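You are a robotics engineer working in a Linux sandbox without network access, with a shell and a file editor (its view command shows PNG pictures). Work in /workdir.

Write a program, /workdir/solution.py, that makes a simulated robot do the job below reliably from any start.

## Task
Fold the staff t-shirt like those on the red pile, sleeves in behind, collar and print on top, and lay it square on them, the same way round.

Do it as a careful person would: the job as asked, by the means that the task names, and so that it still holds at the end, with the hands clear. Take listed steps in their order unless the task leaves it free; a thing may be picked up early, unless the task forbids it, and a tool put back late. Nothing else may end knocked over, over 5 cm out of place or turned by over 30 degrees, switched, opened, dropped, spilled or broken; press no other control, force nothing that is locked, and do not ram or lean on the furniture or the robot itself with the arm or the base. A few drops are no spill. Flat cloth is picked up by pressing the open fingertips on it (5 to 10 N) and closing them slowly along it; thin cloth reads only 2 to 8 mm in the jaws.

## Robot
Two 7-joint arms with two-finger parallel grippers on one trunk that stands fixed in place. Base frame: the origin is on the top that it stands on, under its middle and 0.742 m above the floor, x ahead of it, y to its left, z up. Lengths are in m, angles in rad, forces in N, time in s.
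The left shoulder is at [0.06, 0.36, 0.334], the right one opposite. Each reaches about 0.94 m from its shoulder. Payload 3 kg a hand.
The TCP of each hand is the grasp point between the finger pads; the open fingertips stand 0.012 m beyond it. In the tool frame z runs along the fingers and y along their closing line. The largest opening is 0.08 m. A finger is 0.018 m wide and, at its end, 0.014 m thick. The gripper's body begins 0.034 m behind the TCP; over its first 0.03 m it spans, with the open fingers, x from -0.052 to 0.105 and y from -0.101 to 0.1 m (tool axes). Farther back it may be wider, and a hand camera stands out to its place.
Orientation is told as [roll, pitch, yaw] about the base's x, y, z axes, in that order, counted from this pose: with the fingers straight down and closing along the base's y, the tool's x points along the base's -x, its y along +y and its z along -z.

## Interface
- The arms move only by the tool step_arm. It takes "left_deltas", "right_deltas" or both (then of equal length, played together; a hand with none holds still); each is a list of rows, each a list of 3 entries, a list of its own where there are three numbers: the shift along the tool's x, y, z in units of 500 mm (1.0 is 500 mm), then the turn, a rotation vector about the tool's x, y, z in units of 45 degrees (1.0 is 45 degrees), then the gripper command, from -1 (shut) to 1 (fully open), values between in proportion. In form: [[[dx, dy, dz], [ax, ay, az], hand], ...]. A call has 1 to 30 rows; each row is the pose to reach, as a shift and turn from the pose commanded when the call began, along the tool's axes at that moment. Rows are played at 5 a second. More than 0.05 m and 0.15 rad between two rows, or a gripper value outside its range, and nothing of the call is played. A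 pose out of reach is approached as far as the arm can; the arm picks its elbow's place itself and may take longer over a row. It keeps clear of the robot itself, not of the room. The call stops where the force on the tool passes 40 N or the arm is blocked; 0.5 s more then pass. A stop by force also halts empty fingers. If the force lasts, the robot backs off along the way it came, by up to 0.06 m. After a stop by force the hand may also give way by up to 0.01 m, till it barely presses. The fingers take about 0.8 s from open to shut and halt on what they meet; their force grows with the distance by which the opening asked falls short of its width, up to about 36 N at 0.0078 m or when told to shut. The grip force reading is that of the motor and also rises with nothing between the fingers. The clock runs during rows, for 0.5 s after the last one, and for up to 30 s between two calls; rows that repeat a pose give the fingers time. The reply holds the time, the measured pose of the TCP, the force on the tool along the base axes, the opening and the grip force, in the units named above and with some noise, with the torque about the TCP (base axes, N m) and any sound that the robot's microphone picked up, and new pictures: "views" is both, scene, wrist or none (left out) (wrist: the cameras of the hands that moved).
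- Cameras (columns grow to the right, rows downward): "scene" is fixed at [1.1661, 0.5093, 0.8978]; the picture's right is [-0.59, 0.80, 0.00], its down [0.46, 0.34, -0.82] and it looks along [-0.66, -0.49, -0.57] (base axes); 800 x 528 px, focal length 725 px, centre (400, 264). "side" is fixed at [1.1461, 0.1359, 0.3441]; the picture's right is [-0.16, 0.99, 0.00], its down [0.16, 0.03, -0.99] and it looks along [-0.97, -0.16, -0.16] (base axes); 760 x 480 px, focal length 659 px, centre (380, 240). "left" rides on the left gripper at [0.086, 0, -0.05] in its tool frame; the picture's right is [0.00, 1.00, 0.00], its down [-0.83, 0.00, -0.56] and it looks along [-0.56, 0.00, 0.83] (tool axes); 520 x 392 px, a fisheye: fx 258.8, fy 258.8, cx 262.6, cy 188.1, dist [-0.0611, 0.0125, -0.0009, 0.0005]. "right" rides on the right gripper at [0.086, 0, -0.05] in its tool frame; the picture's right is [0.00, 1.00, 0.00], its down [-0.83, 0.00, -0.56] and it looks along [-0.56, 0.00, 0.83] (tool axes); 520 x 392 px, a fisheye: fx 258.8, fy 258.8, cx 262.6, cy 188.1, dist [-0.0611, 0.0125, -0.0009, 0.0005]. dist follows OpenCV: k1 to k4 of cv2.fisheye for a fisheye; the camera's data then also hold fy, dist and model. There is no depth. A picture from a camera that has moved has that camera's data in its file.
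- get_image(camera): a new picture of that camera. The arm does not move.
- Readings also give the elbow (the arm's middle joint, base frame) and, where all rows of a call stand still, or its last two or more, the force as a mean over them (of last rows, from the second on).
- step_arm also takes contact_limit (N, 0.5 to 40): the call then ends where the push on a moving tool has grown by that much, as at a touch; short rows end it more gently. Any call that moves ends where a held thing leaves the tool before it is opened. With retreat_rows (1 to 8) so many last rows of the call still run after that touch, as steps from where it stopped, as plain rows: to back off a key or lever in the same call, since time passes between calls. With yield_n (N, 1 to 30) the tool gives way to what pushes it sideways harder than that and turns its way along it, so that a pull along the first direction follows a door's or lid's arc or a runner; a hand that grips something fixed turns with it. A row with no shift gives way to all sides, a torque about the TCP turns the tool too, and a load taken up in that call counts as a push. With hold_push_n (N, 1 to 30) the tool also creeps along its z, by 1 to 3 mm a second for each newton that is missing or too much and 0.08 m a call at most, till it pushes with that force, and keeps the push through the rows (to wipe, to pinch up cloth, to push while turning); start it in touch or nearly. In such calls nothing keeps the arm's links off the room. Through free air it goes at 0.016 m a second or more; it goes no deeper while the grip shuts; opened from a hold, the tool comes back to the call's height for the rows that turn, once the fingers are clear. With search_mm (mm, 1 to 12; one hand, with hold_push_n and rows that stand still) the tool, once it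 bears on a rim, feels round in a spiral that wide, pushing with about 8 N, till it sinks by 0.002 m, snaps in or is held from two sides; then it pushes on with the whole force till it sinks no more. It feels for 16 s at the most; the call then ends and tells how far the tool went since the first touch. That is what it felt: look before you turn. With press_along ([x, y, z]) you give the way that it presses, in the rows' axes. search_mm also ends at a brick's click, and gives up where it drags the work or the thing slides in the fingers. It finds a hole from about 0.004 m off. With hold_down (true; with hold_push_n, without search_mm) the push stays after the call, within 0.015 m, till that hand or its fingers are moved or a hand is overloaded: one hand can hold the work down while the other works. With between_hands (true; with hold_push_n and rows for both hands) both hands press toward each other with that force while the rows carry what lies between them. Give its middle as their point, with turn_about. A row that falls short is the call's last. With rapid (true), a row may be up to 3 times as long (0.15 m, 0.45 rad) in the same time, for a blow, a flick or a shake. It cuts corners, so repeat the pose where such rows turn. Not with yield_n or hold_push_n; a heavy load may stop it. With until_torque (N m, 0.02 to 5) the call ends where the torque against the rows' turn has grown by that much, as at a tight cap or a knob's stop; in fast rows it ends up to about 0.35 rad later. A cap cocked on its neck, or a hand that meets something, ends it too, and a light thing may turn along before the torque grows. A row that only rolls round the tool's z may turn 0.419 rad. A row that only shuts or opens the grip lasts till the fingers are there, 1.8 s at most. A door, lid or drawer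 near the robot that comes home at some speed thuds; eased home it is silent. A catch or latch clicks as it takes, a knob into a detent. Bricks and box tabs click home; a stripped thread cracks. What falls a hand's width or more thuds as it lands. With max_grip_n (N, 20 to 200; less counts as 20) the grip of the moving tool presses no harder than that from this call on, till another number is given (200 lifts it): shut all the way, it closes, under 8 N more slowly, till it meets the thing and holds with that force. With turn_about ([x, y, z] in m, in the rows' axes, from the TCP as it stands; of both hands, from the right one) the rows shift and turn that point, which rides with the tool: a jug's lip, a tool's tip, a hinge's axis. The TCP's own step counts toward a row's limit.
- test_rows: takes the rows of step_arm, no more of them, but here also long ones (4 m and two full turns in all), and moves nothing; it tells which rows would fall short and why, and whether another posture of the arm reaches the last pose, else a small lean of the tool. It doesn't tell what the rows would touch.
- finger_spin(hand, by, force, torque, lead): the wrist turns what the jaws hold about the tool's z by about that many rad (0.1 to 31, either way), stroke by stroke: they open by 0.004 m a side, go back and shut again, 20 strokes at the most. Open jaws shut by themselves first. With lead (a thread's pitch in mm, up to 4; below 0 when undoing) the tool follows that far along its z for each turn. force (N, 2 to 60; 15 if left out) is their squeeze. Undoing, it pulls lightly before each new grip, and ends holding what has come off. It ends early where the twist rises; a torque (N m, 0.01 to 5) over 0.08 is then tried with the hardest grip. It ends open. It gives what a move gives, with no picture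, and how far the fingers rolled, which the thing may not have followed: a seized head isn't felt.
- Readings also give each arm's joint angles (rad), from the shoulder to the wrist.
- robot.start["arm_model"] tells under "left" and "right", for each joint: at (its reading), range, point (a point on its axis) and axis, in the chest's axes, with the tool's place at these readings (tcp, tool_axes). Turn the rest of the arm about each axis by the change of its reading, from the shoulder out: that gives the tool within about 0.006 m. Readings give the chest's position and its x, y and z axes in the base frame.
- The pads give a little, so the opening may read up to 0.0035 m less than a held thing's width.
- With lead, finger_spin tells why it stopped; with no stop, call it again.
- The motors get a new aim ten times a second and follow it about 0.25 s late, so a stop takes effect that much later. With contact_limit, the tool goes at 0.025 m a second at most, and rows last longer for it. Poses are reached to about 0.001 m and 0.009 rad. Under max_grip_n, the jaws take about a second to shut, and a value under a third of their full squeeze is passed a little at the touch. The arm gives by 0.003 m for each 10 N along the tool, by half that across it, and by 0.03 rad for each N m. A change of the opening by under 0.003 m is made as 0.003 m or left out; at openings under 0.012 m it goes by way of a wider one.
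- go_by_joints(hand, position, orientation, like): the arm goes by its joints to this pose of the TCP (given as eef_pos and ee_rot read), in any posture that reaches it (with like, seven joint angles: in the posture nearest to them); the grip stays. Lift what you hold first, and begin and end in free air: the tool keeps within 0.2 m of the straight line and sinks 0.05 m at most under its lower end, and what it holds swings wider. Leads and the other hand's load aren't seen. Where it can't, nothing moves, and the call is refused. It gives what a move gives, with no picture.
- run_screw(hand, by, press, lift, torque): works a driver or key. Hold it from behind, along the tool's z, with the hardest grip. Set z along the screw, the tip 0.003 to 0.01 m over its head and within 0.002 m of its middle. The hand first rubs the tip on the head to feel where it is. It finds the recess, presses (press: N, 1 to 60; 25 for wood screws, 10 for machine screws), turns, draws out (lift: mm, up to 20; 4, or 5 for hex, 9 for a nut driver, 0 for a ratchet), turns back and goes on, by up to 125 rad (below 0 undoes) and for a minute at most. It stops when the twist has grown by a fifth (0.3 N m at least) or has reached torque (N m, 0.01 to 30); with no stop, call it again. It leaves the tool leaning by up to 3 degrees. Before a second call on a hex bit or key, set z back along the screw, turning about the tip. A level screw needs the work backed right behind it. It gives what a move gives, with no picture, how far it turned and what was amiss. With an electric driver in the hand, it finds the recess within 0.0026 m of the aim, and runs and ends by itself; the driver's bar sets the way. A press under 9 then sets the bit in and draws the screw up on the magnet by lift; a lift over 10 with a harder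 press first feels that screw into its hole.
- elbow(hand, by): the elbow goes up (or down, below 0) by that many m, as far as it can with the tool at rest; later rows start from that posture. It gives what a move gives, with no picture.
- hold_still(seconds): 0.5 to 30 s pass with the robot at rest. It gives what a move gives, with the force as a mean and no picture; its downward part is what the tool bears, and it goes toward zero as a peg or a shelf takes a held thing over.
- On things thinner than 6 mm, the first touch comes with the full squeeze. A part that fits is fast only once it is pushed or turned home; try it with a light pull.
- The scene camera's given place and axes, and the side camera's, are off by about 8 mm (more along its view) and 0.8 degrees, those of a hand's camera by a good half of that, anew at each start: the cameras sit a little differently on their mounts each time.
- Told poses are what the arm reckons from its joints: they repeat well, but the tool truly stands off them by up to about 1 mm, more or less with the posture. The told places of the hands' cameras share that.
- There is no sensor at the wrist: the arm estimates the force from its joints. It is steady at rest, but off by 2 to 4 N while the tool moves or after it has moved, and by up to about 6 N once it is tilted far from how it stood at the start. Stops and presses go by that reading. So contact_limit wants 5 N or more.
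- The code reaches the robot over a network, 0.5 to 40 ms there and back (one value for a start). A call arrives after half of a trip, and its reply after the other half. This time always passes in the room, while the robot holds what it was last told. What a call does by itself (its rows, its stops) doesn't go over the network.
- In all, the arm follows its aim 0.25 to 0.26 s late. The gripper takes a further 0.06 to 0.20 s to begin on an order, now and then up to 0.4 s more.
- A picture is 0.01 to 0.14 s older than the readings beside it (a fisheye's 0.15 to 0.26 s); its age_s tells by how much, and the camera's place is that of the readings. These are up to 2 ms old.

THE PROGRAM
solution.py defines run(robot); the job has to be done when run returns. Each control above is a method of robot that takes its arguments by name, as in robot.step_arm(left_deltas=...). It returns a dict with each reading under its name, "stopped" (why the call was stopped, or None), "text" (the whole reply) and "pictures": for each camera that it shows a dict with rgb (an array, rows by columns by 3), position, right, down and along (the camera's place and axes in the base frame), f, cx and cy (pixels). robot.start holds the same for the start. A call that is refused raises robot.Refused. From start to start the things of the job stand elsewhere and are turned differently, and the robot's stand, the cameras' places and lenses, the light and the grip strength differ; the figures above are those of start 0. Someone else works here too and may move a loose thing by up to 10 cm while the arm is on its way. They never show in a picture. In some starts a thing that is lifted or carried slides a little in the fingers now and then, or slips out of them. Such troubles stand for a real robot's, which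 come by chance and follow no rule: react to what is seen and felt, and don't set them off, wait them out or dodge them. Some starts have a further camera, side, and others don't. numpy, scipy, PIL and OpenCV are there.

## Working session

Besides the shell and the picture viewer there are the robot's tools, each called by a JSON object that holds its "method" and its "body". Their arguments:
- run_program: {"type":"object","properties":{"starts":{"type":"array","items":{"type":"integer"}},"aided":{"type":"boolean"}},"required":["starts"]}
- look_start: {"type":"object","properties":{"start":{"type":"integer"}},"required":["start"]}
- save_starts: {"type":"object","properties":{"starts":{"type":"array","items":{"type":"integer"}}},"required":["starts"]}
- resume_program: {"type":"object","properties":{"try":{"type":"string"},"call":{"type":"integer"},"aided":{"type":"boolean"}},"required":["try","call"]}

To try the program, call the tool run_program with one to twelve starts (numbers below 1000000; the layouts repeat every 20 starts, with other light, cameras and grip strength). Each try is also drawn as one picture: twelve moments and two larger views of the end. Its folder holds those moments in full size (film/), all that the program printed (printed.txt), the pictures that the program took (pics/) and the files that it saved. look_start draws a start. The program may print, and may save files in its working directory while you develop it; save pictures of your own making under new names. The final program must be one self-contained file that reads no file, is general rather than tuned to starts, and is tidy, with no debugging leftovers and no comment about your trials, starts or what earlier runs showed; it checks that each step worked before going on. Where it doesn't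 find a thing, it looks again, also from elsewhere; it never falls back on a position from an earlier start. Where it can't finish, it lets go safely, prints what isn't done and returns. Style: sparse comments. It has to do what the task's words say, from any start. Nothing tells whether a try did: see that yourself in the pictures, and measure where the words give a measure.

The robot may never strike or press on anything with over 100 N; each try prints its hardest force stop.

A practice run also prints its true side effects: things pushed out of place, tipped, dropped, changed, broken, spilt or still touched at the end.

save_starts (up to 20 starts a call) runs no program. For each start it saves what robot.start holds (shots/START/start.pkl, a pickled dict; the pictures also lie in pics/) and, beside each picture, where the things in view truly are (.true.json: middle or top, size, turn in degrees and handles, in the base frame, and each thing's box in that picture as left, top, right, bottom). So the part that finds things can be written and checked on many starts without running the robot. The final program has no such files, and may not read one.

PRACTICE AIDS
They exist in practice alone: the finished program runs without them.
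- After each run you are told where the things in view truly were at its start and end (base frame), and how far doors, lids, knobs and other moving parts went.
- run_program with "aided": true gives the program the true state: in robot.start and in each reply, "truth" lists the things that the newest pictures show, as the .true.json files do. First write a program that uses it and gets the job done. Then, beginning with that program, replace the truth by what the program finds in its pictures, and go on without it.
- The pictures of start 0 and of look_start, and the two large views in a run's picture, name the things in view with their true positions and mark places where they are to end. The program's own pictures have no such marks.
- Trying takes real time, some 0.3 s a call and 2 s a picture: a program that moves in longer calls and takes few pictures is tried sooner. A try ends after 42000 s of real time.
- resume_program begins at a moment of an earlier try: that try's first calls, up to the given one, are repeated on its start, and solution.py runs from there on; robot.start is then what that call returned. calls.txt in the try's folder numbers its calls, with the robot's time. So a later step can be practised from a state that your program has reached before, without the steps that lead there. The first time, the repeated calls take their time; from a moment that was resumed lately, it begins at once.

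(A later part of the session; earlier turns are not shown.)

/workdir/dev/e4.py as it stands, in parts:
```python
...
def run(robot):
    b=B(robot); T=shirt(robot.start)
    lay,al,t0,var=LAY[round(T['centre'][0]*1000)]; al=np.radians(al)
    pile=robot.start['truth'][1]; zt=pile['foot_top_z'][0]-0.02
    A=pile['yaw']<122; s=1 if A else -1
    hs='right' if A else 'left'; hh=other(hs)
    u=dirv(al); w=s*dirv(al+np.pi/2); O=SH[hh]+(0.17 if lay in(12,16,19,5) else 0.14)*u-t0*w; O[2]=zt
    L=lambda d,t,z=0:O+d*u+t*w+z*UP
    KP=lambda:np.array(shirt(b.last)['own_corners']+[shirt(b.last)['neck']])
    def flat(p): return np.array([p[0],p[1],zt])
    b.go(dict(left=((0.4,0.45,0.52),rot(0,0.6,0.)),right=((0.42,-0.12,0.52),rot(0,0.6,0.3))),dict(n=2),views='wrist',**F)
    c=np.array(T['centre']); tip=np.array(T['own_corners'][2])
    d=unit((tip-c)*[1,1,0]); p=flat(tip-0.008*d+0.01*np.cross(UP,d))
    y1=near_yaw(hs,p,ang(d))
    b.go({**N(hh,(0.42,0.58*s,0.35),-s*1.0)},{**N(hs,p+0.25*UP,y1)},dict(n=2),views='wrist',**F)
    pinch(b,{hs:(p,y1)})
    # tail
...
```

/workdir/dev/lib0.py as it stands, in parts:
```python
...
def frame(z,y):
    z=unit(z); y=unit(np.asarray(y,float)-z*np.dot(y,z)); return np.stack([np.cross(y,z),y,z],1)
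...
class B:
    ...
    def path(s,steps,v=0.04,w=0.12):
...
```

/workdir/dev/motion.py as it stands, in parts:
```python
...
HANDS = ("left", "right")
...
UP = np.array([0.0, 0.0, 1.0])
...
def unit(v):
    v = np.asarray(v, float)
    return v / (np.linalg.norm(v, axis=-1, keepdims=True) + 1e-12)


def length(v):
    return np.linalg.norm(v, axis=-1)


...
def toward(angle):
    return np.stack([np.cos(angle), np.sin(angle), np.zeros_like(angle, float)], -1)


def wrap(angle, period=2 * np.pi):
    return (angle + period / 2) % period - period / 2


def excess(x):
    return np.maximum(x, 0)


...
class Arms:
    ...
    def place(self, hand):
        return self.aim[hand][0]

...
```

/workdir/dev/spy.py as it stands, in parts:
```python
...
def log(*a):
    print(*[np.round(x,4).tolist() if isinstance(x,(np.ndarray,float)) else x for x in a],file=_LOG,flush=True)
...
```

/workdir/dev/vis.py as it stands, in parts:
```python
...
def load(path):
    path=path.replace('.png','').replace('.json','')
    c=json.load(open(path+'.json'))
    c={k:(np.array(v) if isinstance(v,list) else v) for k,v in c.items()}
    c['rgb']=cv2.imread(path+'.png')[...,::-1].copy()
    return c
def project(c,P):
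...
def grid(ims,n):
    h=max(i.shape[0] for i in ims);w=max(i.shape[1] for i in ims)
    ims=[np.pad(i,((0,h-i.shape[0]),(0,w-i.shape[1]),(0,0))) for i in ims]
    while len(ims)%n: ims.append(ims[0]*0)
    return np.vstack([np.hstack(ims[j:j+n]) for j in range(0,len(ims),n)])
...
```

View /workdir/v/a.jpg

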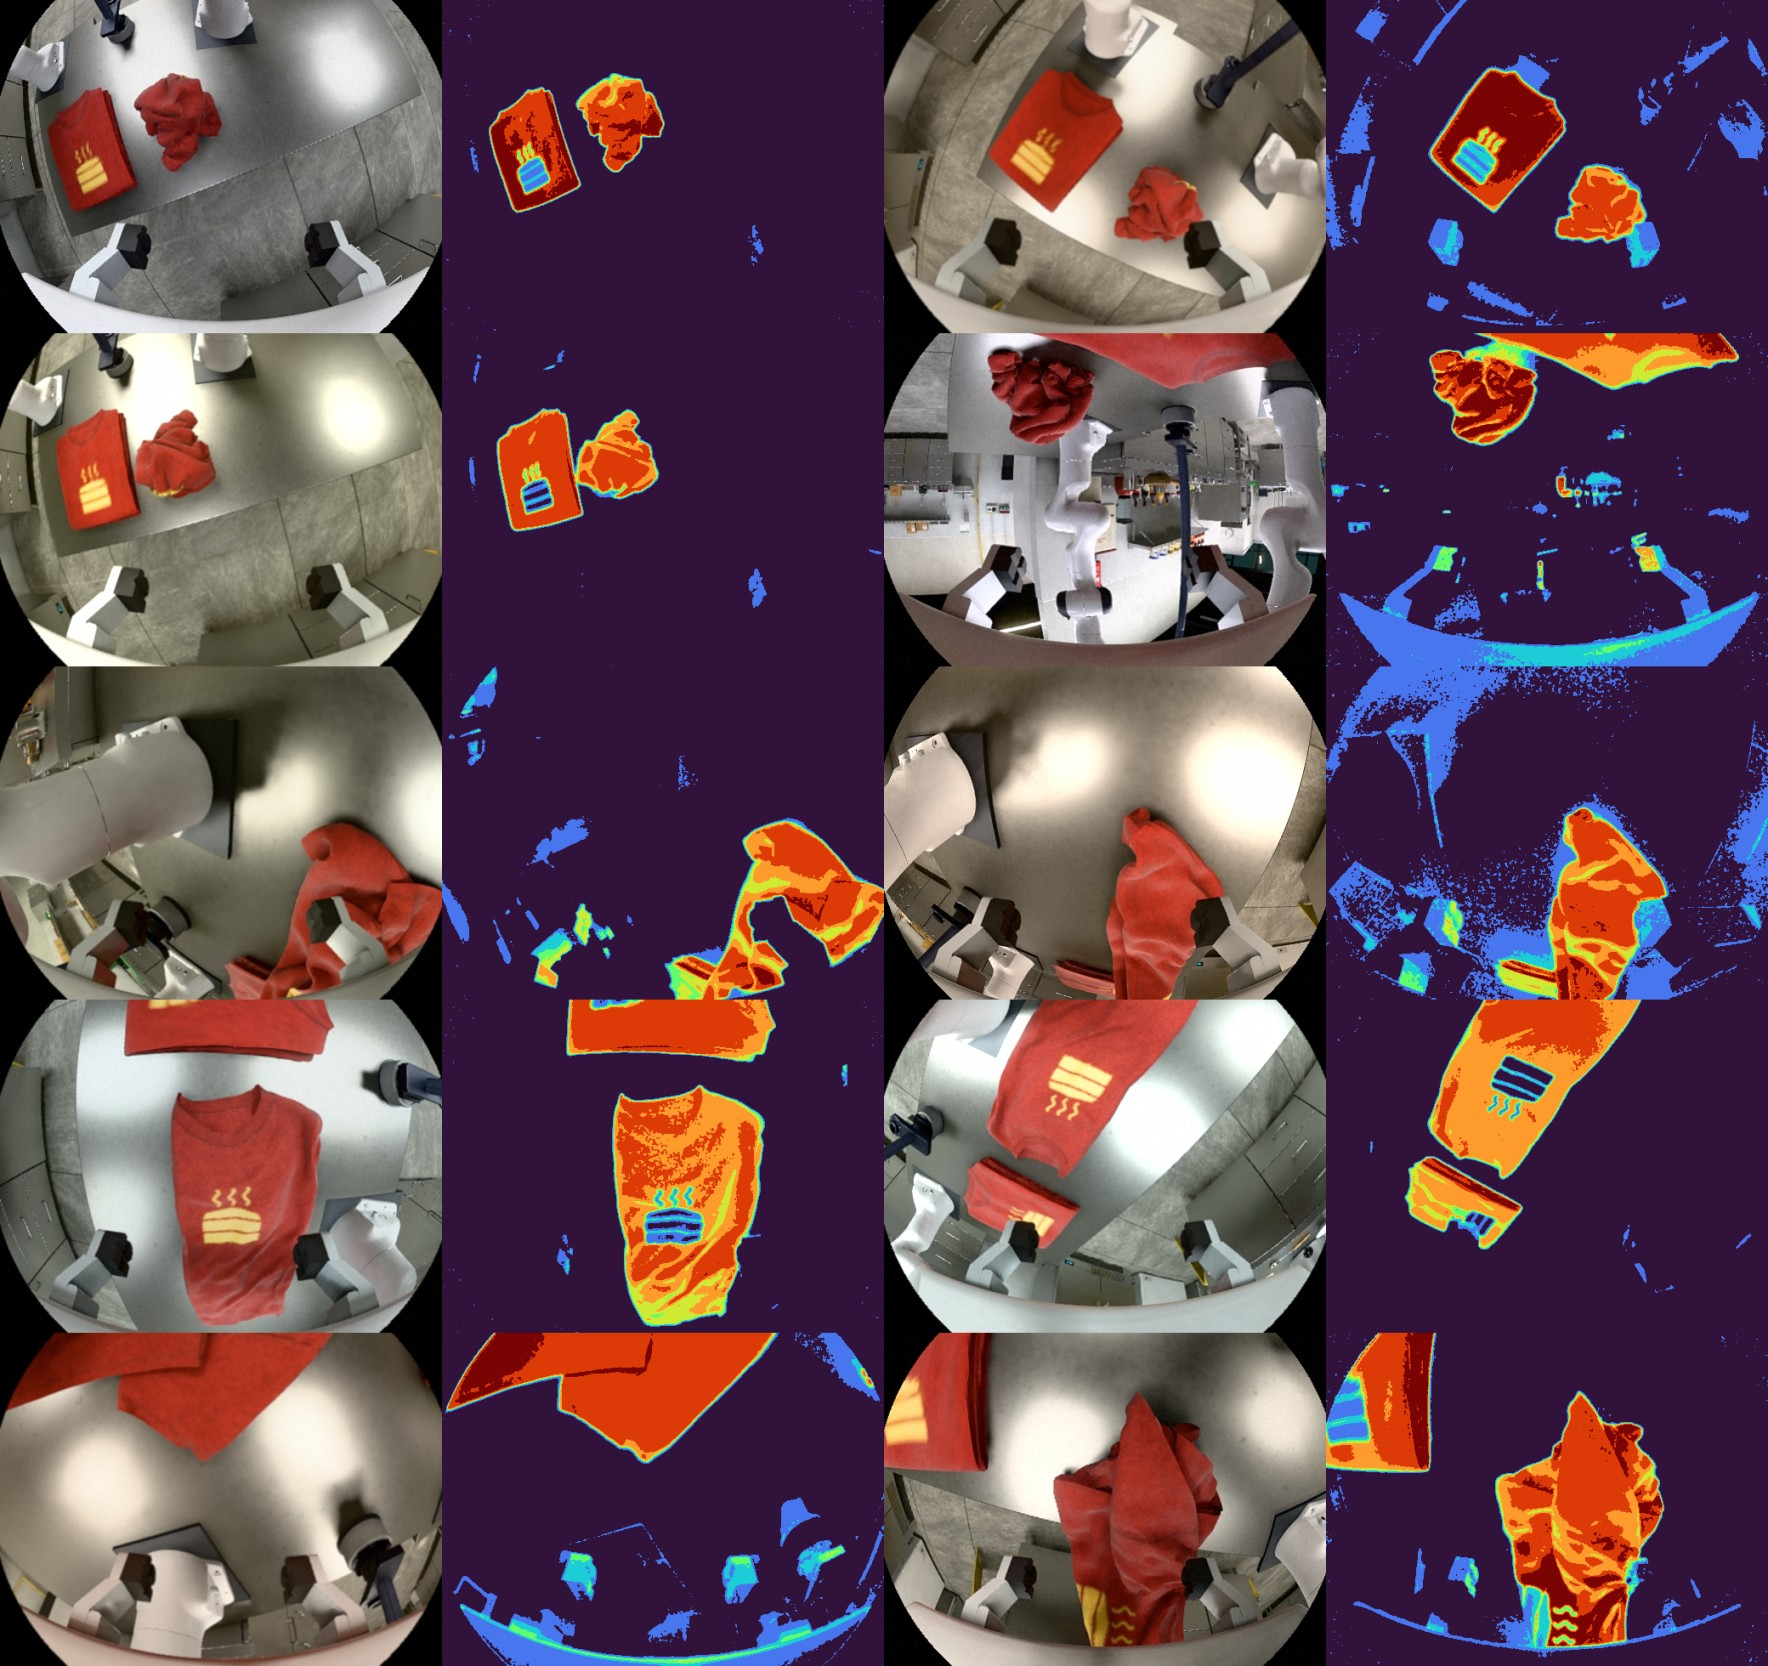

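```bash
cd /workdir && cat > dev/sight.py <<'E'


CELL = 0.0025
CORNER = np.array([-0.2, -0.8, 0.0])
GRID = CORNER + CELL * np.stack(np.meshgrid(np.arange(500), np.arange(700), [0], indexing="ij"), -1)[:, :, 0]
PILE_HEIGHT = 0.04
PILE_SIZE = np.array([0.345, 0.27])


class Frame:
    """A place on the table with a direction: `a` runs from collar to fold, `l` to its left."""

    def __init__(self, origin, angle):
        self.origin, self.angle = np.asarray(origin, float), angle
        self.a, self.l = toward(angle), toward(angle + np.pi / 2)

    def __call__(self, along=0.0, across=0.0, up=0.0):
        along, across, up = (np.asarray(v, float)[..., None] for v in (along, across, up))
        return self.origin + along * self.a + across * self.l + up * UP

    def local(self, p):
        return np.sum((p - self.origin) * self.a, -1), np.sum((p - self.origin) * self.l, -1)


def pile_gap(pile, p):
    along, across = pile.local(p)
    return np.maximum(abs(along) - PILE_SIZE[0] / 2, abs(across) - PILE_SIZE[1] / 2)


class View:
    """A hand camera's picture as layers that can be read at points of the room (NaN where unseen)."""

    def __init__(self, picture):
        self.camera = picture
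        rgb = cv2.GaussianBlur(picture["rgb"].astype(np.float32), (0, 0), 0.6)
        plain = (rgb.min(2) > 40) & (rgb.max(2) < 240) & (rgb.min(2) > 0.65 * rgb.max(2))
        if plain.sum() > 500:
            rgb /= np.median(rgb[plain] / rgb[plain][:, 1:2], 0)
        r, g, b = np.moveaxis(rgb, 2, 0)
        row, col = np.indices(r.shape)
        across = abs(col - picture["cx"])
        hidden = (row > 335) | ((row > 250) & (across > 60)) | (np.hypot(across, row - picture["cy"]) > 250)
        blind = np.where(hidden, np.nan, 0)
        self.ink = np.clip(((g - b) / (r + 30) - 0.10) / 0.22, 0, 1) + blind
        self.cloth = np.maximum(np.clip(((r - g) / (r + 20) - 0.15) / 0.25, 0, 1), self.ink)
        self.grey = np.log(g + 10) + blind

    def read(self, layer, points):
        c = self.camera
        x, y, z = ((points - c["position"]) @ c[axis] for axis in ("right", "down", "along"))
        r = np.hypot(x, y) + 1e-9
        t = np.arctan2(r, z)
        scale = t * np.polyval([*c["dist"][::-1], 1], t * t) / r
        where = [c["fy"] * scale * y + c["cy"], c["f"] * scale * x + c["cx"]]
        return ndimage.map_coordinates(getattr(self, layer), where, order=1, cval=np.nan)


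def common(views, layer, points):
    return np.nan_to_num(np.fmin.reduce([v.read(layer, points) for v in views]))


def blur(field, size):
    return cv2.GaussianBlur(field.astype(np.float32), (0, 0), size / CELL)


def lookup(field, points):
    cells = np.moveaxis((points - CORNER)[..., :2] / CELL, -1, 0)
    return ndimage.map_coordinates(field, cells, order=1, mode="nearest")


def largest(mask):
    labels, count = ndimage.label(mask)
    return labels == np.argmax(np.bincount(labels.ravel())[1:]) + 1 if count else mask


def outline(mask):
    contours, _ = cv2.findContours(mask.astype(np.uint8), cv2.RETR_EXTERNAL, cv2.CHAIN_APPROX_NONE)
    cells = max(contours, key=len)[:, 0]
    return GRID[cells[:, 1], cells[:, 0]]


def run_out(cloth, starts, way, reach):
    """How far the cloth goes on from each start along a direction (NaN if it does not end within reach)."""
    steps = np.arange(0, reach, 0.001)
    bare = lookup(cloth, np.atleast_2d(starts)[:, None] + steps[:, None] * way) < 0.5
    return np.where(bare.any(1) & ~bare[:, 0], steps[bare.argmax(1)], np.nan)


def sides(cloth, frame, reach=0.21):
    """Distances from a folded shirt's axes to its left, right, fold and collar edges."""
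    along, across = np.linspace(-0.12, 0.14, 14), np.linspace(-0.11, 0.11, 12)
    return (along, across, *(run_out(cloth, frame(along), s * frame.l, reach - 0.04) for s in (1, -1)),
            *(run_out(cloth, frame(0, across), s * frame.a, reach) for s in (1, -1)))


def find_pile(views, table):
    top = GRID + (table + PILE_HEIGHT) * UP
    cloth, ink = common(views, "cloth", top), common(views, "ink", top)
    emblem = largest((blur(ink, 0.012) > 0.4) & (blur(cloth, 0.03) > 0.8))
    if emblem.sum() * CELL ** 2 < 0.004:
        return None
    middle = GRID[emblem].mean(0) + table * UP
    angles = np.radians(np.arange(0, 360, 3.0))
    guesses = Frame((middle - 0.075 * toward(angles))[:, None], angles[:, None])
    along, across = (m.ravel() for m in np.meshgrid(np.linspace(-0.21, 0.21, 43), np.linspace(-0.17, 0.17, 35)))
    weight = np.where((abs(along) < PILE_SIZE[0] / 2) & (abs(across) < PILE_SIZE[1] / 2), 2.0, -1.0)
    best = np.argmax(lookup(cloth, guesses(along, across)) @ weight)
    pile = Frame(guesses.origin[best, 0], angles[best])
    for _ in range(2):
        along, across, left, right, fold, collar = sides(cloth, pile)

        def misfit(q):
            return np.concatenate([left - q[1] - q[2] * along - PILE_SIZE[1] / 2,
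                                   right + q[1] + q[2] * along - PILE_SIZE[1] / 2,
                                   fold - q[0] + q[2] * across - PILE_SIZE[0] / 2,
                                   collar + q[0] - q[2] * across - PILE_SIZE[0] / 2])

        q = least_squares(lambda q: np.nan_to_num(misfit(q)), np.zeros(3), loss="soft_l1", f_scale=0.004).x
        pile = Frame(pile(q[0], q[1]), pile.angle + q[2])
    return pile if np.mean(abs(misfit(q)) < 0.015) > 0.6 else None


def find_brink(views, pile):
    """The table's front edge: a line at table height that every view shows in the same place."""
    angles = pile.angle + np.radians(np.arange(-40, 40, 0.5))
    offsets, run = np.arange(0.15, 0.45, 0.003), np.arange(-0.1, 0.86, 0.008)
    scores = []
    for angle in angles:
        points = Frame(pile.origin, angle)(offsets[:, None], run)
        contrast = []
        for v in views:
            grey = np.where(v.read("cloth", points) > 0.1, np.nan, v.read("grey", points))
            jump = abs((grey[3:] - grey[:-3]).reshape(len(offsets) - 3, -1, 6).mean(2))
            contrast.append(np.minimum(np.nan_to_num(jump), 0.25).mean(1))
        scores.append(contrast)
    scores = np.array(scores)
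    agreed = ndimage.maximum_filter(scores, (3, 1, 7)).min(1) + 0.2 * scores.mean(1)
    i, j = np.unravel_index(agreed.argmax(), agreed.shape)
    return Frame(pile.origin + (offsets[j] + 0.0045) * toward(angles[i]), angles[i])


def loose_cloth(views, pile, height=0.005):
    cloth = common(views, "cloth", GRID + (pile.origin[2] + height) * UP)
    mask = largest(blur((cloth > 0.5) & (pile_gap(pile, GRID) > 0.02), 0.004) > 0.5)
    return ndimage.binary_fill_holes(mask) if mask.sum() * CELL ** 2 > 0.015 else None


def tips(mask):
    """Points where the cloth's outline sticks out, each with its outward direction, the sharpest first."""
    rim = outline(mask)
    around = lookup(blur(mask, 0.05), rim) + 0.3 * lookup(blur(mask, 0.02), rim)
    found = []
    for i in np.argsort(around):
        if all(length(rim[i] - p) > 0.08 for p, _ in found):
            near = GRID[mask][length(GRID[mask] - rim[i]) < 0.07]
            found.append((rim[i], unit(rim[i] - near.mean(0))))
    return found
E
cat > /tmp/a.py <<'E'
import sys,glob,time; sys.path.insert(0,'dev')
from vis import *
exec(open('dev/motion.py').read()+open('dev/sight.py').read())
ims=[];out={}
for s in range(20):
    d=glob.glob(f'runs/00[89]_start{s}')[0]
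    cs=[load(f'{d}/c001_{h}') for h in HANDS]; t0=time.time(); vs=[View(c) for c in cs]
    T=json.load(open(f'shots/{s}/pics/000_scene.true.json'))['things']; zt=T[1]['foot_top_z'][0]-0.02
    pile=find_pile(vs,-0.005); br=find_brink(vs,pile); m=loose_cloth(vs,pile); tp=tips(m)
    p1=find_pile(vs[1:],-0.005)
    e=lambda p:(np.round(np.array(Frame(T[1]['centre'],np.radians(T[1]['yaw']-90)).local(p.origin))*1000),round(np.degrees(wrap(p.angle))+90-T[1]['yaw'],1))
    print(s,*e(pile),*e(p1),'brink',round(np.degrees(wrap(br.angle)),1),round(br.origin@br.a,3),'tip',np.round(tp[0][0]-T[0]['own_corners'][2],3)[:2],round(time.time()-t0,2))
    out[s]=(pile.origin,pile.angle,br.origin,br.angle,tp[0])
    im=top(cs[0],-0.1,1.0,-0.7,0.9,0.004)[0]; px=lambda p:(int((0.9-p[1])/.004),int((1.0-p[0])/.004))
    for t in np.arange(-0.2,1,0.05): cv2.circle(im,px(br(0,t)),1,(0,255,0),-1)
    cv2.polylines(im,[np.array([px(pile(a*.172,b*.135)) for a,b in((1,1),(1,-1),(-1,-1),(-1,1))])],True,(0,255,255)); cv2.circle(im,px(tp[0][0]),3,(0,0,255),-1); cv2.line(im,px(tp[0][0]),px(tp[0][0]+0.06*tp[0][1]),(0,0,255))
    cv2.putText(im,str(s),(5,20),0,0.7,(0,255,0),2); ims.append(im)
cv2.imwrite('v/a.jpg',grid(ims,5)[...,::-1],[1,90]); pickle.dump(out,open('dev/layouts.pkl','wb'))
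E
python3 /tmp/a.py
```

```text
0 [10.  1.] 0.4 [-3.  1.] -1.2 brink 13.9 0.612 tip [0.006 0.017] 1.0
1 [5. 5.] -1.1 [4. 4.] -1.0 brink 2.4 0.581 tip [-0.016 -0.009] 0.97Traceback (most recent call last):
  File "/tmp/a.py", line 9, in <module>
    pile=find_pile(vs,-0.005); br=find_brink(vs,pile); m=loose_cloth(vs,pile); tp=tips(m)
                                  ~~~~~~~~~~^^^^^^^^^
  File "<string>", line 260, in find_brink
AttributeError: 'NoneType' object has no attribute 'angle'
```

View /workdir/v/a.jpg

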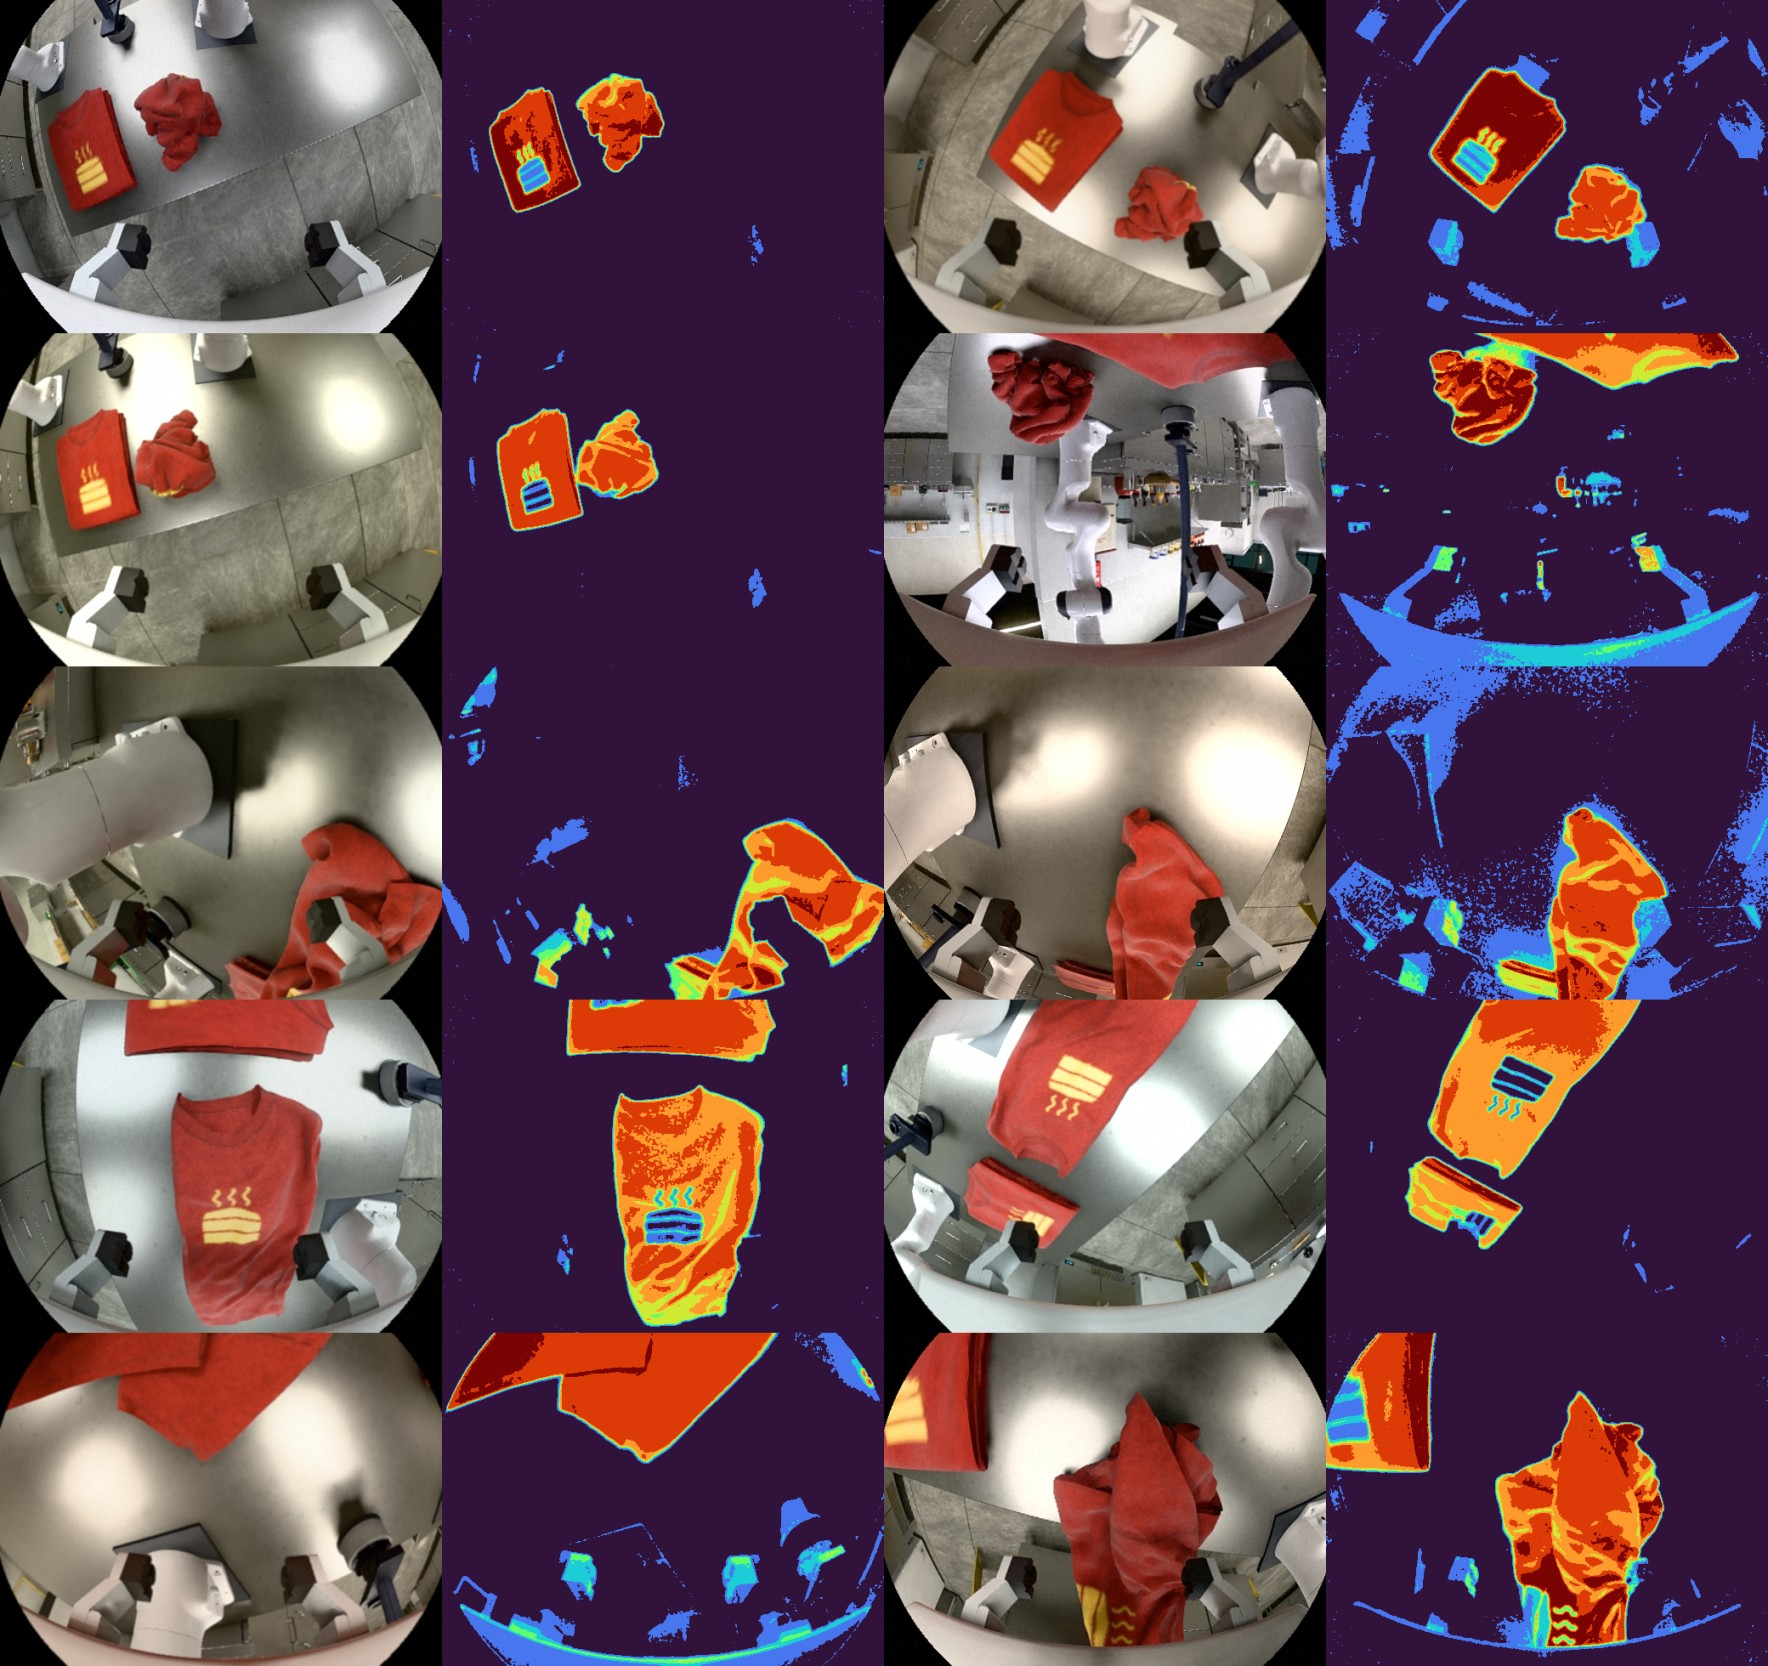

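```bash
cd /workdir && sed -i 's|self.cloth = np.maximum(np.clip(((r - g) / (r + 20) - 0.15) / 0.25, 0, 1), self.ink)|self.cloth = np.clip(((r - np.minimum(g, b)) / (r + 20) - 0.15) / 0.25, 0, 1) + blind|' dev/sight.py && sed -i 's|p1=find_pile(vs\[1:\],-0.005)|p1=find_pile(vs[1:],-0.005) or pile|' /tmp/a.py && cp /tmp/a.py dev/t_survey.py && python3 /tmp/a.py
```

```text
0 [9. 0.] 0.5 [-3.  1.] -1.2 brink 14.0 0.611 tip [0.006 0.017] 1.27
1 [5. 4.] -1.0 [4. 4.] -1.0 brink 2.5 0.58 tip [-0.016 -0.009] 1.09
2 [11.  8.] -0.0 [11.  8.] -0.0 brink 50.0 0.383 tip [-0.003 -0.032] 0.92
3 [ 4. -4.] -1.3 [ 4. -4.] -1.1 brink 8.7 0.591 tip [-0.02  -0.021] 1.16
4 [ 7. 11.] -0.2 [-3. 13.] -2.9 brink 39.8 0.409 tip [-0.004  0.022] 1.26Traceback (most recent call last):
  File "/tmp/a.py", line 9, in <module>
    pile=find_pile(vs,-0.005); br=find_brink(vs,pile); m=loose_cloth(vs,pile); tp=tips(m)
                                  ~~~~~~~~~~^^^^^^^^^
  File "<string>", line 260, in find_brink
AttributeError: 'NoneType' object has no attribute 'angle'
```

```bash
cd /workdir && python3 - <<'E'
s=open('dev/sight.py').read()
s=s.replace('''def blur(field''','''def clearest(views, layer, points):
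    """Each point as seen by the nearest camera that has it in view."""
    values = np.array([v.read(layer, points) for v in views])
    distance = np.array([length(points - v.camera["position"]) for v in views]) + 9 * np.isnan(values)
    return np.nan_to_num(np.take_along_axis(values, distance.argmin(0)[None], 0)[0])


def blur(field''')
s=s.replace('cloth, ink = common(views, "cloth", top), common(views, "ink", top)','cloth, ink = clearest(views, "cloth", top), clearest(views, "ink", top)')
open('dev/sight.py','w').write(s)
E
rm v/a.jpg; python3 dev/t_survey.py
```

```text
0 [-0. -1.] 0.6 [-3.  1.] -1.2 brink 13.6 0.61 tip [0.006 0.017] 1.14
1 [4. 4.] -1.0 [4. 4.] -1.0 brink 2.0 0.581 tip [-0.016 -0.009] 1.11
2 [2. 8.] -3.1 [2. 8.] -3.1 brink 49.9 0.383 tip [-0.003 -0.032] 1.09
3 [ 4. -4.] -1.1 [ 4. -4.] -1.1 brink 9.4 0.589 tip [-0.02  -0.021] 1.22
4 [-1. 13.] -2.5 [-3. 13.] -2.9 brink 40.0 0.408 tip [-0.004  0.022] 1.27Traceback (most recent call last):
  File "/workdir/dev/t_survey.py", line 9, in <module>
    pile=find_pile(vs,-0.005); br=find_brink(vs,pile); m=loose_cloth(vs,pile); tp=tips(m)
                                  ~~~~~~~~~~^^^^^^^^^
  File "<string>", line 267, in find_brink
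AttributeError: 'NoneType' object has no attribute 'angle'
```

View /workdir/v/a.jpg

```text
The path /workdir/v/a.jpg does not exist. Please provide a valid path.
```

```bash
cd /workdir && cat > /tmp/b.py <<'E'
import sys,glob,time; sys.path.insert(0,'dev')
from vis import *
exec(open('dev/motion.py').read()+open('dev/sight.py').read())
for s in range(20):
  o=[]
  for h in HANDS:
    c=load(glob.glob(f'runs/00[89]_start{s}')[0]+f'/c001_{h}'); v=View(c)
    T=json.load(open(f'shots/{s}/pics/000_scene.true.json'))['things']; f=Frame(T[1]['centre'],np.radians(T[1]['yaw']-90))
    uv=project(c,f(np.linspace(.05,.12,15),0,0.01)).round().astype(int); p=c['rgb'][uv[:,1],uv[:,0]]
    uv=project(c,f(np.linspace(-.1,.12,15),.1,0.01)).round().astype(int); q=c['rgb'][uv[:,1],uv[:,0]]
    o+=[np.median(p,0),np.median(q,0),np.round(np.nanmedian(v.read('ink',f(np.linspace(.05,.12,15),0,0.01))),2)]
  print(s,*o)
E
python3 /tmp/b.py 2>/dev/null
```

```text
0 [216. 175.  84.] [157.  40.  33.] 1.0 [229. 184.  93.] [162.  37.  30.] 1.0
1 [215. 185. 109.] [161.  49.  41.] 0.86 [255. 235. 139.] [209.  55.  43.] 0.98
2 [244. 199. 107.] [181.  59.  49.] 0.8 [185. 151.  64.] [116.  22.  11.] 1.0
3 [208. 168.  75.] [164.  47.  40.] 1.0 [179. 150.  62.] [138.  32.  22.] 1.0
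4 [229. 175.  89.] [157.  47.  31.] 0.87 [255. 212. 104.] [173.  44.  22.] 1.0
5 [245. 188. 102.] [173.  54.  40.] 0.67 [238. 195. 111.] [168.  42.  24.] 0.8
6 [205. 167.  71.] [147.  41.  26.] 1.0 [222. 183.  77.] [158.  38.  21.] 1.0
7 [216. 168. 100.] [155.  53.  41.] 0.52 [255. 223. 122.] [188.  50.  33.] 0.94
8 [255. 203.  97.] [201.  62.  42.] 1.0 [238. 184.  86.] [167.  40.  19.] 1.0
9 [255. 211. 119.] [193.  58.  42.] 0.83 [241. 203. 116.] [176.  47.  30.] 0.79
10 [209. 178.  96.] [152.  55.  48.] 0.68 [246. 195.  86.] [156.  34.  20.] 1.0
11 [224. 193.  93.] [159.  46.  36.] 1.0 [229. 192.  89.] [167.  44.  29.] 1.0
12 [246. 208. 123.] [174.  55.  46.] nan [255. 216. 108.] [176.  42.  29.] 1.0
13 [255. 218. 117.] [201.  63.  38.] 0.77 [255. 205. 109.] [188.  50.  27.] 0.77
14 [196. 150.  78.] [138.  39.  30.] 0.89 [245. 192.  97.] [164.  38.  23.] 0.97
15 [227. 186. 101.] [161.  43.  33.] 0.91 [255. 253. 139.] [210.  53.  39.] 1.0
16 [255. 203. 114.] [191.  58.  41.] 0.67 [253. 195. 109.] [178.  42.  23.] 0.77
17 [251. 198. 102.] [175.  56.  37.] 0.76 [213. 176.  94.] [150.  37.  20.] 0.87
18 [218. 182.  88.] [145.  41.  28.] 1.0 [224. 185.  92.] [150.  37.  20.] 0.97
19 [255. 241. 126.] [187.  55.  42.] 1.0 [236. 200. 108.] [168.  45.  31.] 0.87
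```

```bash
cd /workdir && python3 - <<'E'
s=open('dev/sight.py').read()
s=s.replace("np.clip(((g - b) / (r + 30) - 0.10) / 0.22, 0, 1)","np.clip(((g - b) / (r + 30) - 0.08) / 0.15, 0, 1)")
s=s.replace("np.clip(((r - np.minimum(g, b)) / (r + 20) - 0.15) / 0.25, 0, 1)","np.clip(((r - g + 1.3 * excess(g - b)) / (r + 20) - 0.15) / 0.25, 0, 1)")
s=s.replace("(blur(cloth, 0.03) > 0.8)","(blur(cloth - ink, 0.04) > 0.15)")
open('dev/sight.py','w').write(s)
E
python3 dev/t_survey.py
```

```text
0 [ 0. -1.] 0.5 [-3.  1.] -1.1 brink 14.0 0.611 tip [0.006 0.017] 1.08
1 [4. 4.] -1.0 [4. 4.] -1.0 brink 2.0 0.581 tip [-0.016 -0.009] 1.17
2 [2. 8.] -3.3 [2. 8.] -3.3 brink 48.7 0.387 tip [-0.003 -0.032] 1.24
3 [ 4. -4.] -1.3 [ 4. -4.] -1.3 brink 8.7 0.59 tip [-0.02  -0.021] 1.23
4 [-1. 13.] -2.6 [-3. 13.] -3.0 brink 39.9 0.409 tip [-0.004  0.022] 1.21Traceback (most recent call last):
  File "/workdir/dev/t_survey.py", line 9, in <module>
    pile=find_pile(vs,-0.005); br=find_brink(vs,pile); m=loose_cloth(vs,pile); tp=tips(m)
                                  ~~~~~~~~~~^^^^^^^^^
  File "<string>", line 267, in find_brink
AttributeError: 'NoneType' object has no attribute 'angle'
```

View /workdir/v/a.jpg

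```text
The path /workdir/v/a.jpg does not exist. Please provide a valid path.
```

```bash
cd /workdir && cat > /tmp/b.py <<'E'
import sys,glob,time; sys.path.insert(0,'dev')
from vis import *
np.set_printoptions(precision=3,suppress=True,linewidth=200)
exec(open('dev/motion.py').read()+open('dev/sight.py').read().replace("    return pile if","    print(pile.origin,pile.angle,misfit(q))\n    return pile if"))
vs=[View(load(f'runs/008_start5/c001_{h}')) for h in HANDS]
print(find_pile(vs,-0.005))
cv2.imwrite('v/a.jpg',np.hstack([clearest(vs,l,GRID+0.035*UP) for l in('cloth','ink')])*255)
E
python3 /tmp/b.py
```

```text
[ 0.548 -0.374 -0.005] 0.7137843953004214 [ 0.007  0.017  0.018  0.017  0.016  0.016  0.016  0.015  0.013  0.012  0.012  0.01   0.009    nan  0.019  0.019  0.02   0.019  0.018  0.018  0.015  0.012  0.011  0.011  0.008  0.008  0.009    nan
 -0.029 -0.03  -0.029 -0.03  -0.03  -0.03  -0.029 -0.031 -0.03  -0.03  -0.023 -0.005 -0.032 -0.024 -0.01  -0.016 -0.019 -0.022 -0.023 -0.021 -0.017 -0.01  -0.021 -0.03 ]
None[ WARN:0@0.749] global loadsave.cpp:1063 imwrite_ Unsupported depth image for selected encoder is fallbacked to CV_8U.
```

View /workdir/v/a.jpg

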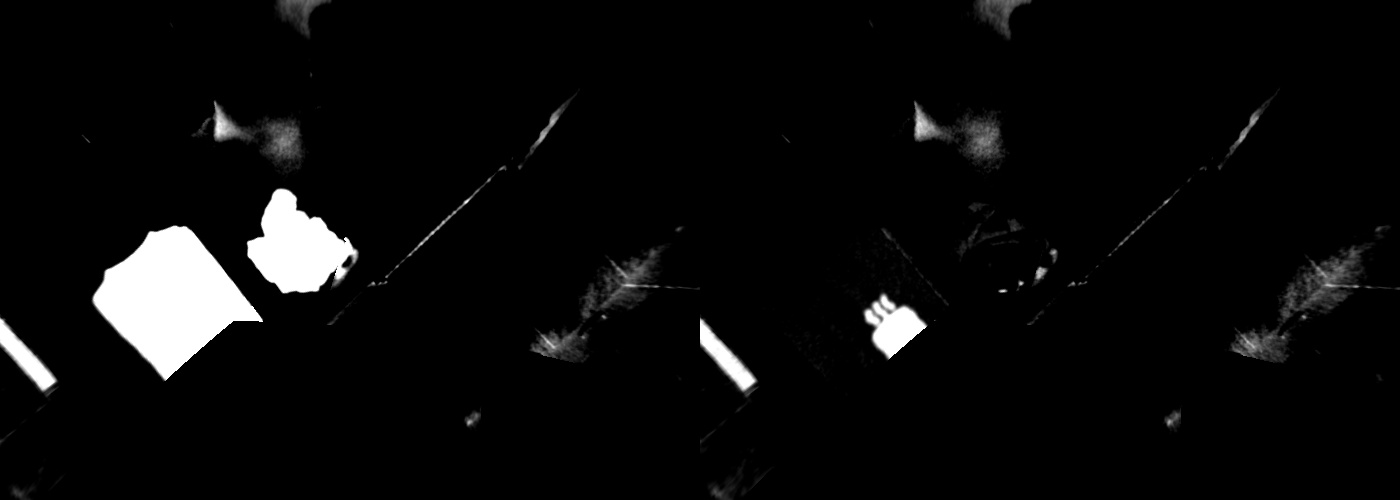

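```bash
cd /workdir && python3 - <<'E'
s=open('dev/sight.py').read()
s=s.replace("np.clip(((g - b) / (r + 30) - 0.08) / 0.15, 0, 1) + blind","np.clip(np.minimum(((g - b) / (r + 30) - 0.10) / 0.15, (g - 70) / 70), 0, 1) + blind")
s=s.replace("np.clip(((r - g + 1.3 * excess(g - b)) / (r + 20) - 0.15) / 0.25, 0, 1) + blind","np.clip(((r - g) / (r + 20) - 0.17) / 0.25 + 1.2 * self.ink, 0, 1)")
s=s.replace("return pile if np.mean(abs(misfit(q)) < 0.015) > 0.6 else None","return pile, np.mean(abs(misfit(q)) < 0.015)")
s=s.replace("""0.004:
        return None""","""0.004:
        return None, 0""")
open('dev/sight.py','w').write(s)
s=open('dev/t_survey.py').read()
s=s.replace("pile=find_pile(vs,-0.005);","pile,ok=find_pile(vs,-0.005);").replace("-0.005) or pile","-0.005)[0]").replace("print(s,","print(s,round(ok,2),")
open('dev/t_survey.py','w').write(s)
E
python3 dev/t_survey.py
```

```text
0 1.0 [-0. -1.] 0.6 [-3.  1.] -1.0 brink 14.1 0.611 tip [0.006 0.017] 1.19
1 0.98 [4. 4.] -0.9 [4. 4.] -0.9 brink 2.1 0.581 tip [-0.016 -0.012] 1.24
2 0.62 [2. 8.] -3.2 [-0.  6.] -4.5 brink 48.8 0.387 tip [-0.006 -0.022] 1.17
3 1.0 [ 4. -4.] -1.1 [ 4. -4.] -1.1 brink 8.9 0.59 tip [-0.02  -0.021] 1.19
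4 0.79 [ 0. 13.] -2.0 [-2. 13.] -2.2 brink 46.0 0.376 tip [-0.004  0.02 ] 1.23
5 0.44 [-21.  -4.] -0.9 [-26.  -6.] 0.8 brink 43.1 0.446 tip [-0.004 -0.031] 1.23
6 0.98 [ 0. -2.] -1.6 [ 0. -2.] -1.6 brink 12.9 0.588 tip [-0.004 -0.01 ] 1.13
7 0.58 [-6. 17.] -3.2 [-8. 17.] -2.0 brink 46.8 0.445 tip [-0.008  0.016] 1.19
8 1.0 [-0. -9.] -0.8 [-0. -9.] -0.8 brink 7.2 0.598 tip [0.013 0.008] 1.11
9 0.96 [7. 0.] -0.9 [7. 0.] -0.9 brink -4.4 0.579 tip [-0.013 -0.015] 1.16
10 0.63 [-4. 10.] -3.0 [-8.  9.] -3.2 brink 49.5 0.39 tip [ 0.001 -0.018] 1.1
11 1.0 [ 7. -1.] -1.3 [ 7. -1.] -1.3 brink 14.2 0.616 tip [0.003 0.009] 1.12
12 0.42 [-1. 22.] 1.3 [ 1. 27.] 4.3 brink 54.8 0.404 tip [ 0.003 -0.028] 1.09
13 0.98 [12. -1.] -0.4 [11. -2.] -0.6 brink 8.6 0.596 tip [-0.007 -0.017] 1.04
14 0.71 [10. 16.] -1.3 [ 8. 15.] -2.8 brink 42.7 0.453 tip [ 0.003 -0.026] 1.17
15 1.0 [8. 6.] -0.7 [8. 6.] -0.7 brink 13.3 0.587 tip [-0.016 -0.013] 1.19
16 0.62 [ 2. 20.] -0.8 [ 2. 20.] -0.8 brink 57.2 0.396 tip [-0.007 -0.024] 1.23
17 0.75 [-1. 15.] -2.2 [-6. 15.] -1.4 brink 48.8 0.386 tip [-0.01   0.018] 1.23
18 0.77 [-0. 12.] -1.6 [-1. 12.] -1.5 brink 31.4 0.551 tip [-0.012 -0.024] 1.2
19 1.0 [13. -6.] -0.6 [13. -6.] -0.6 brink -1.6 0.669 tip [-0.018 -0.018] 1.18
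```

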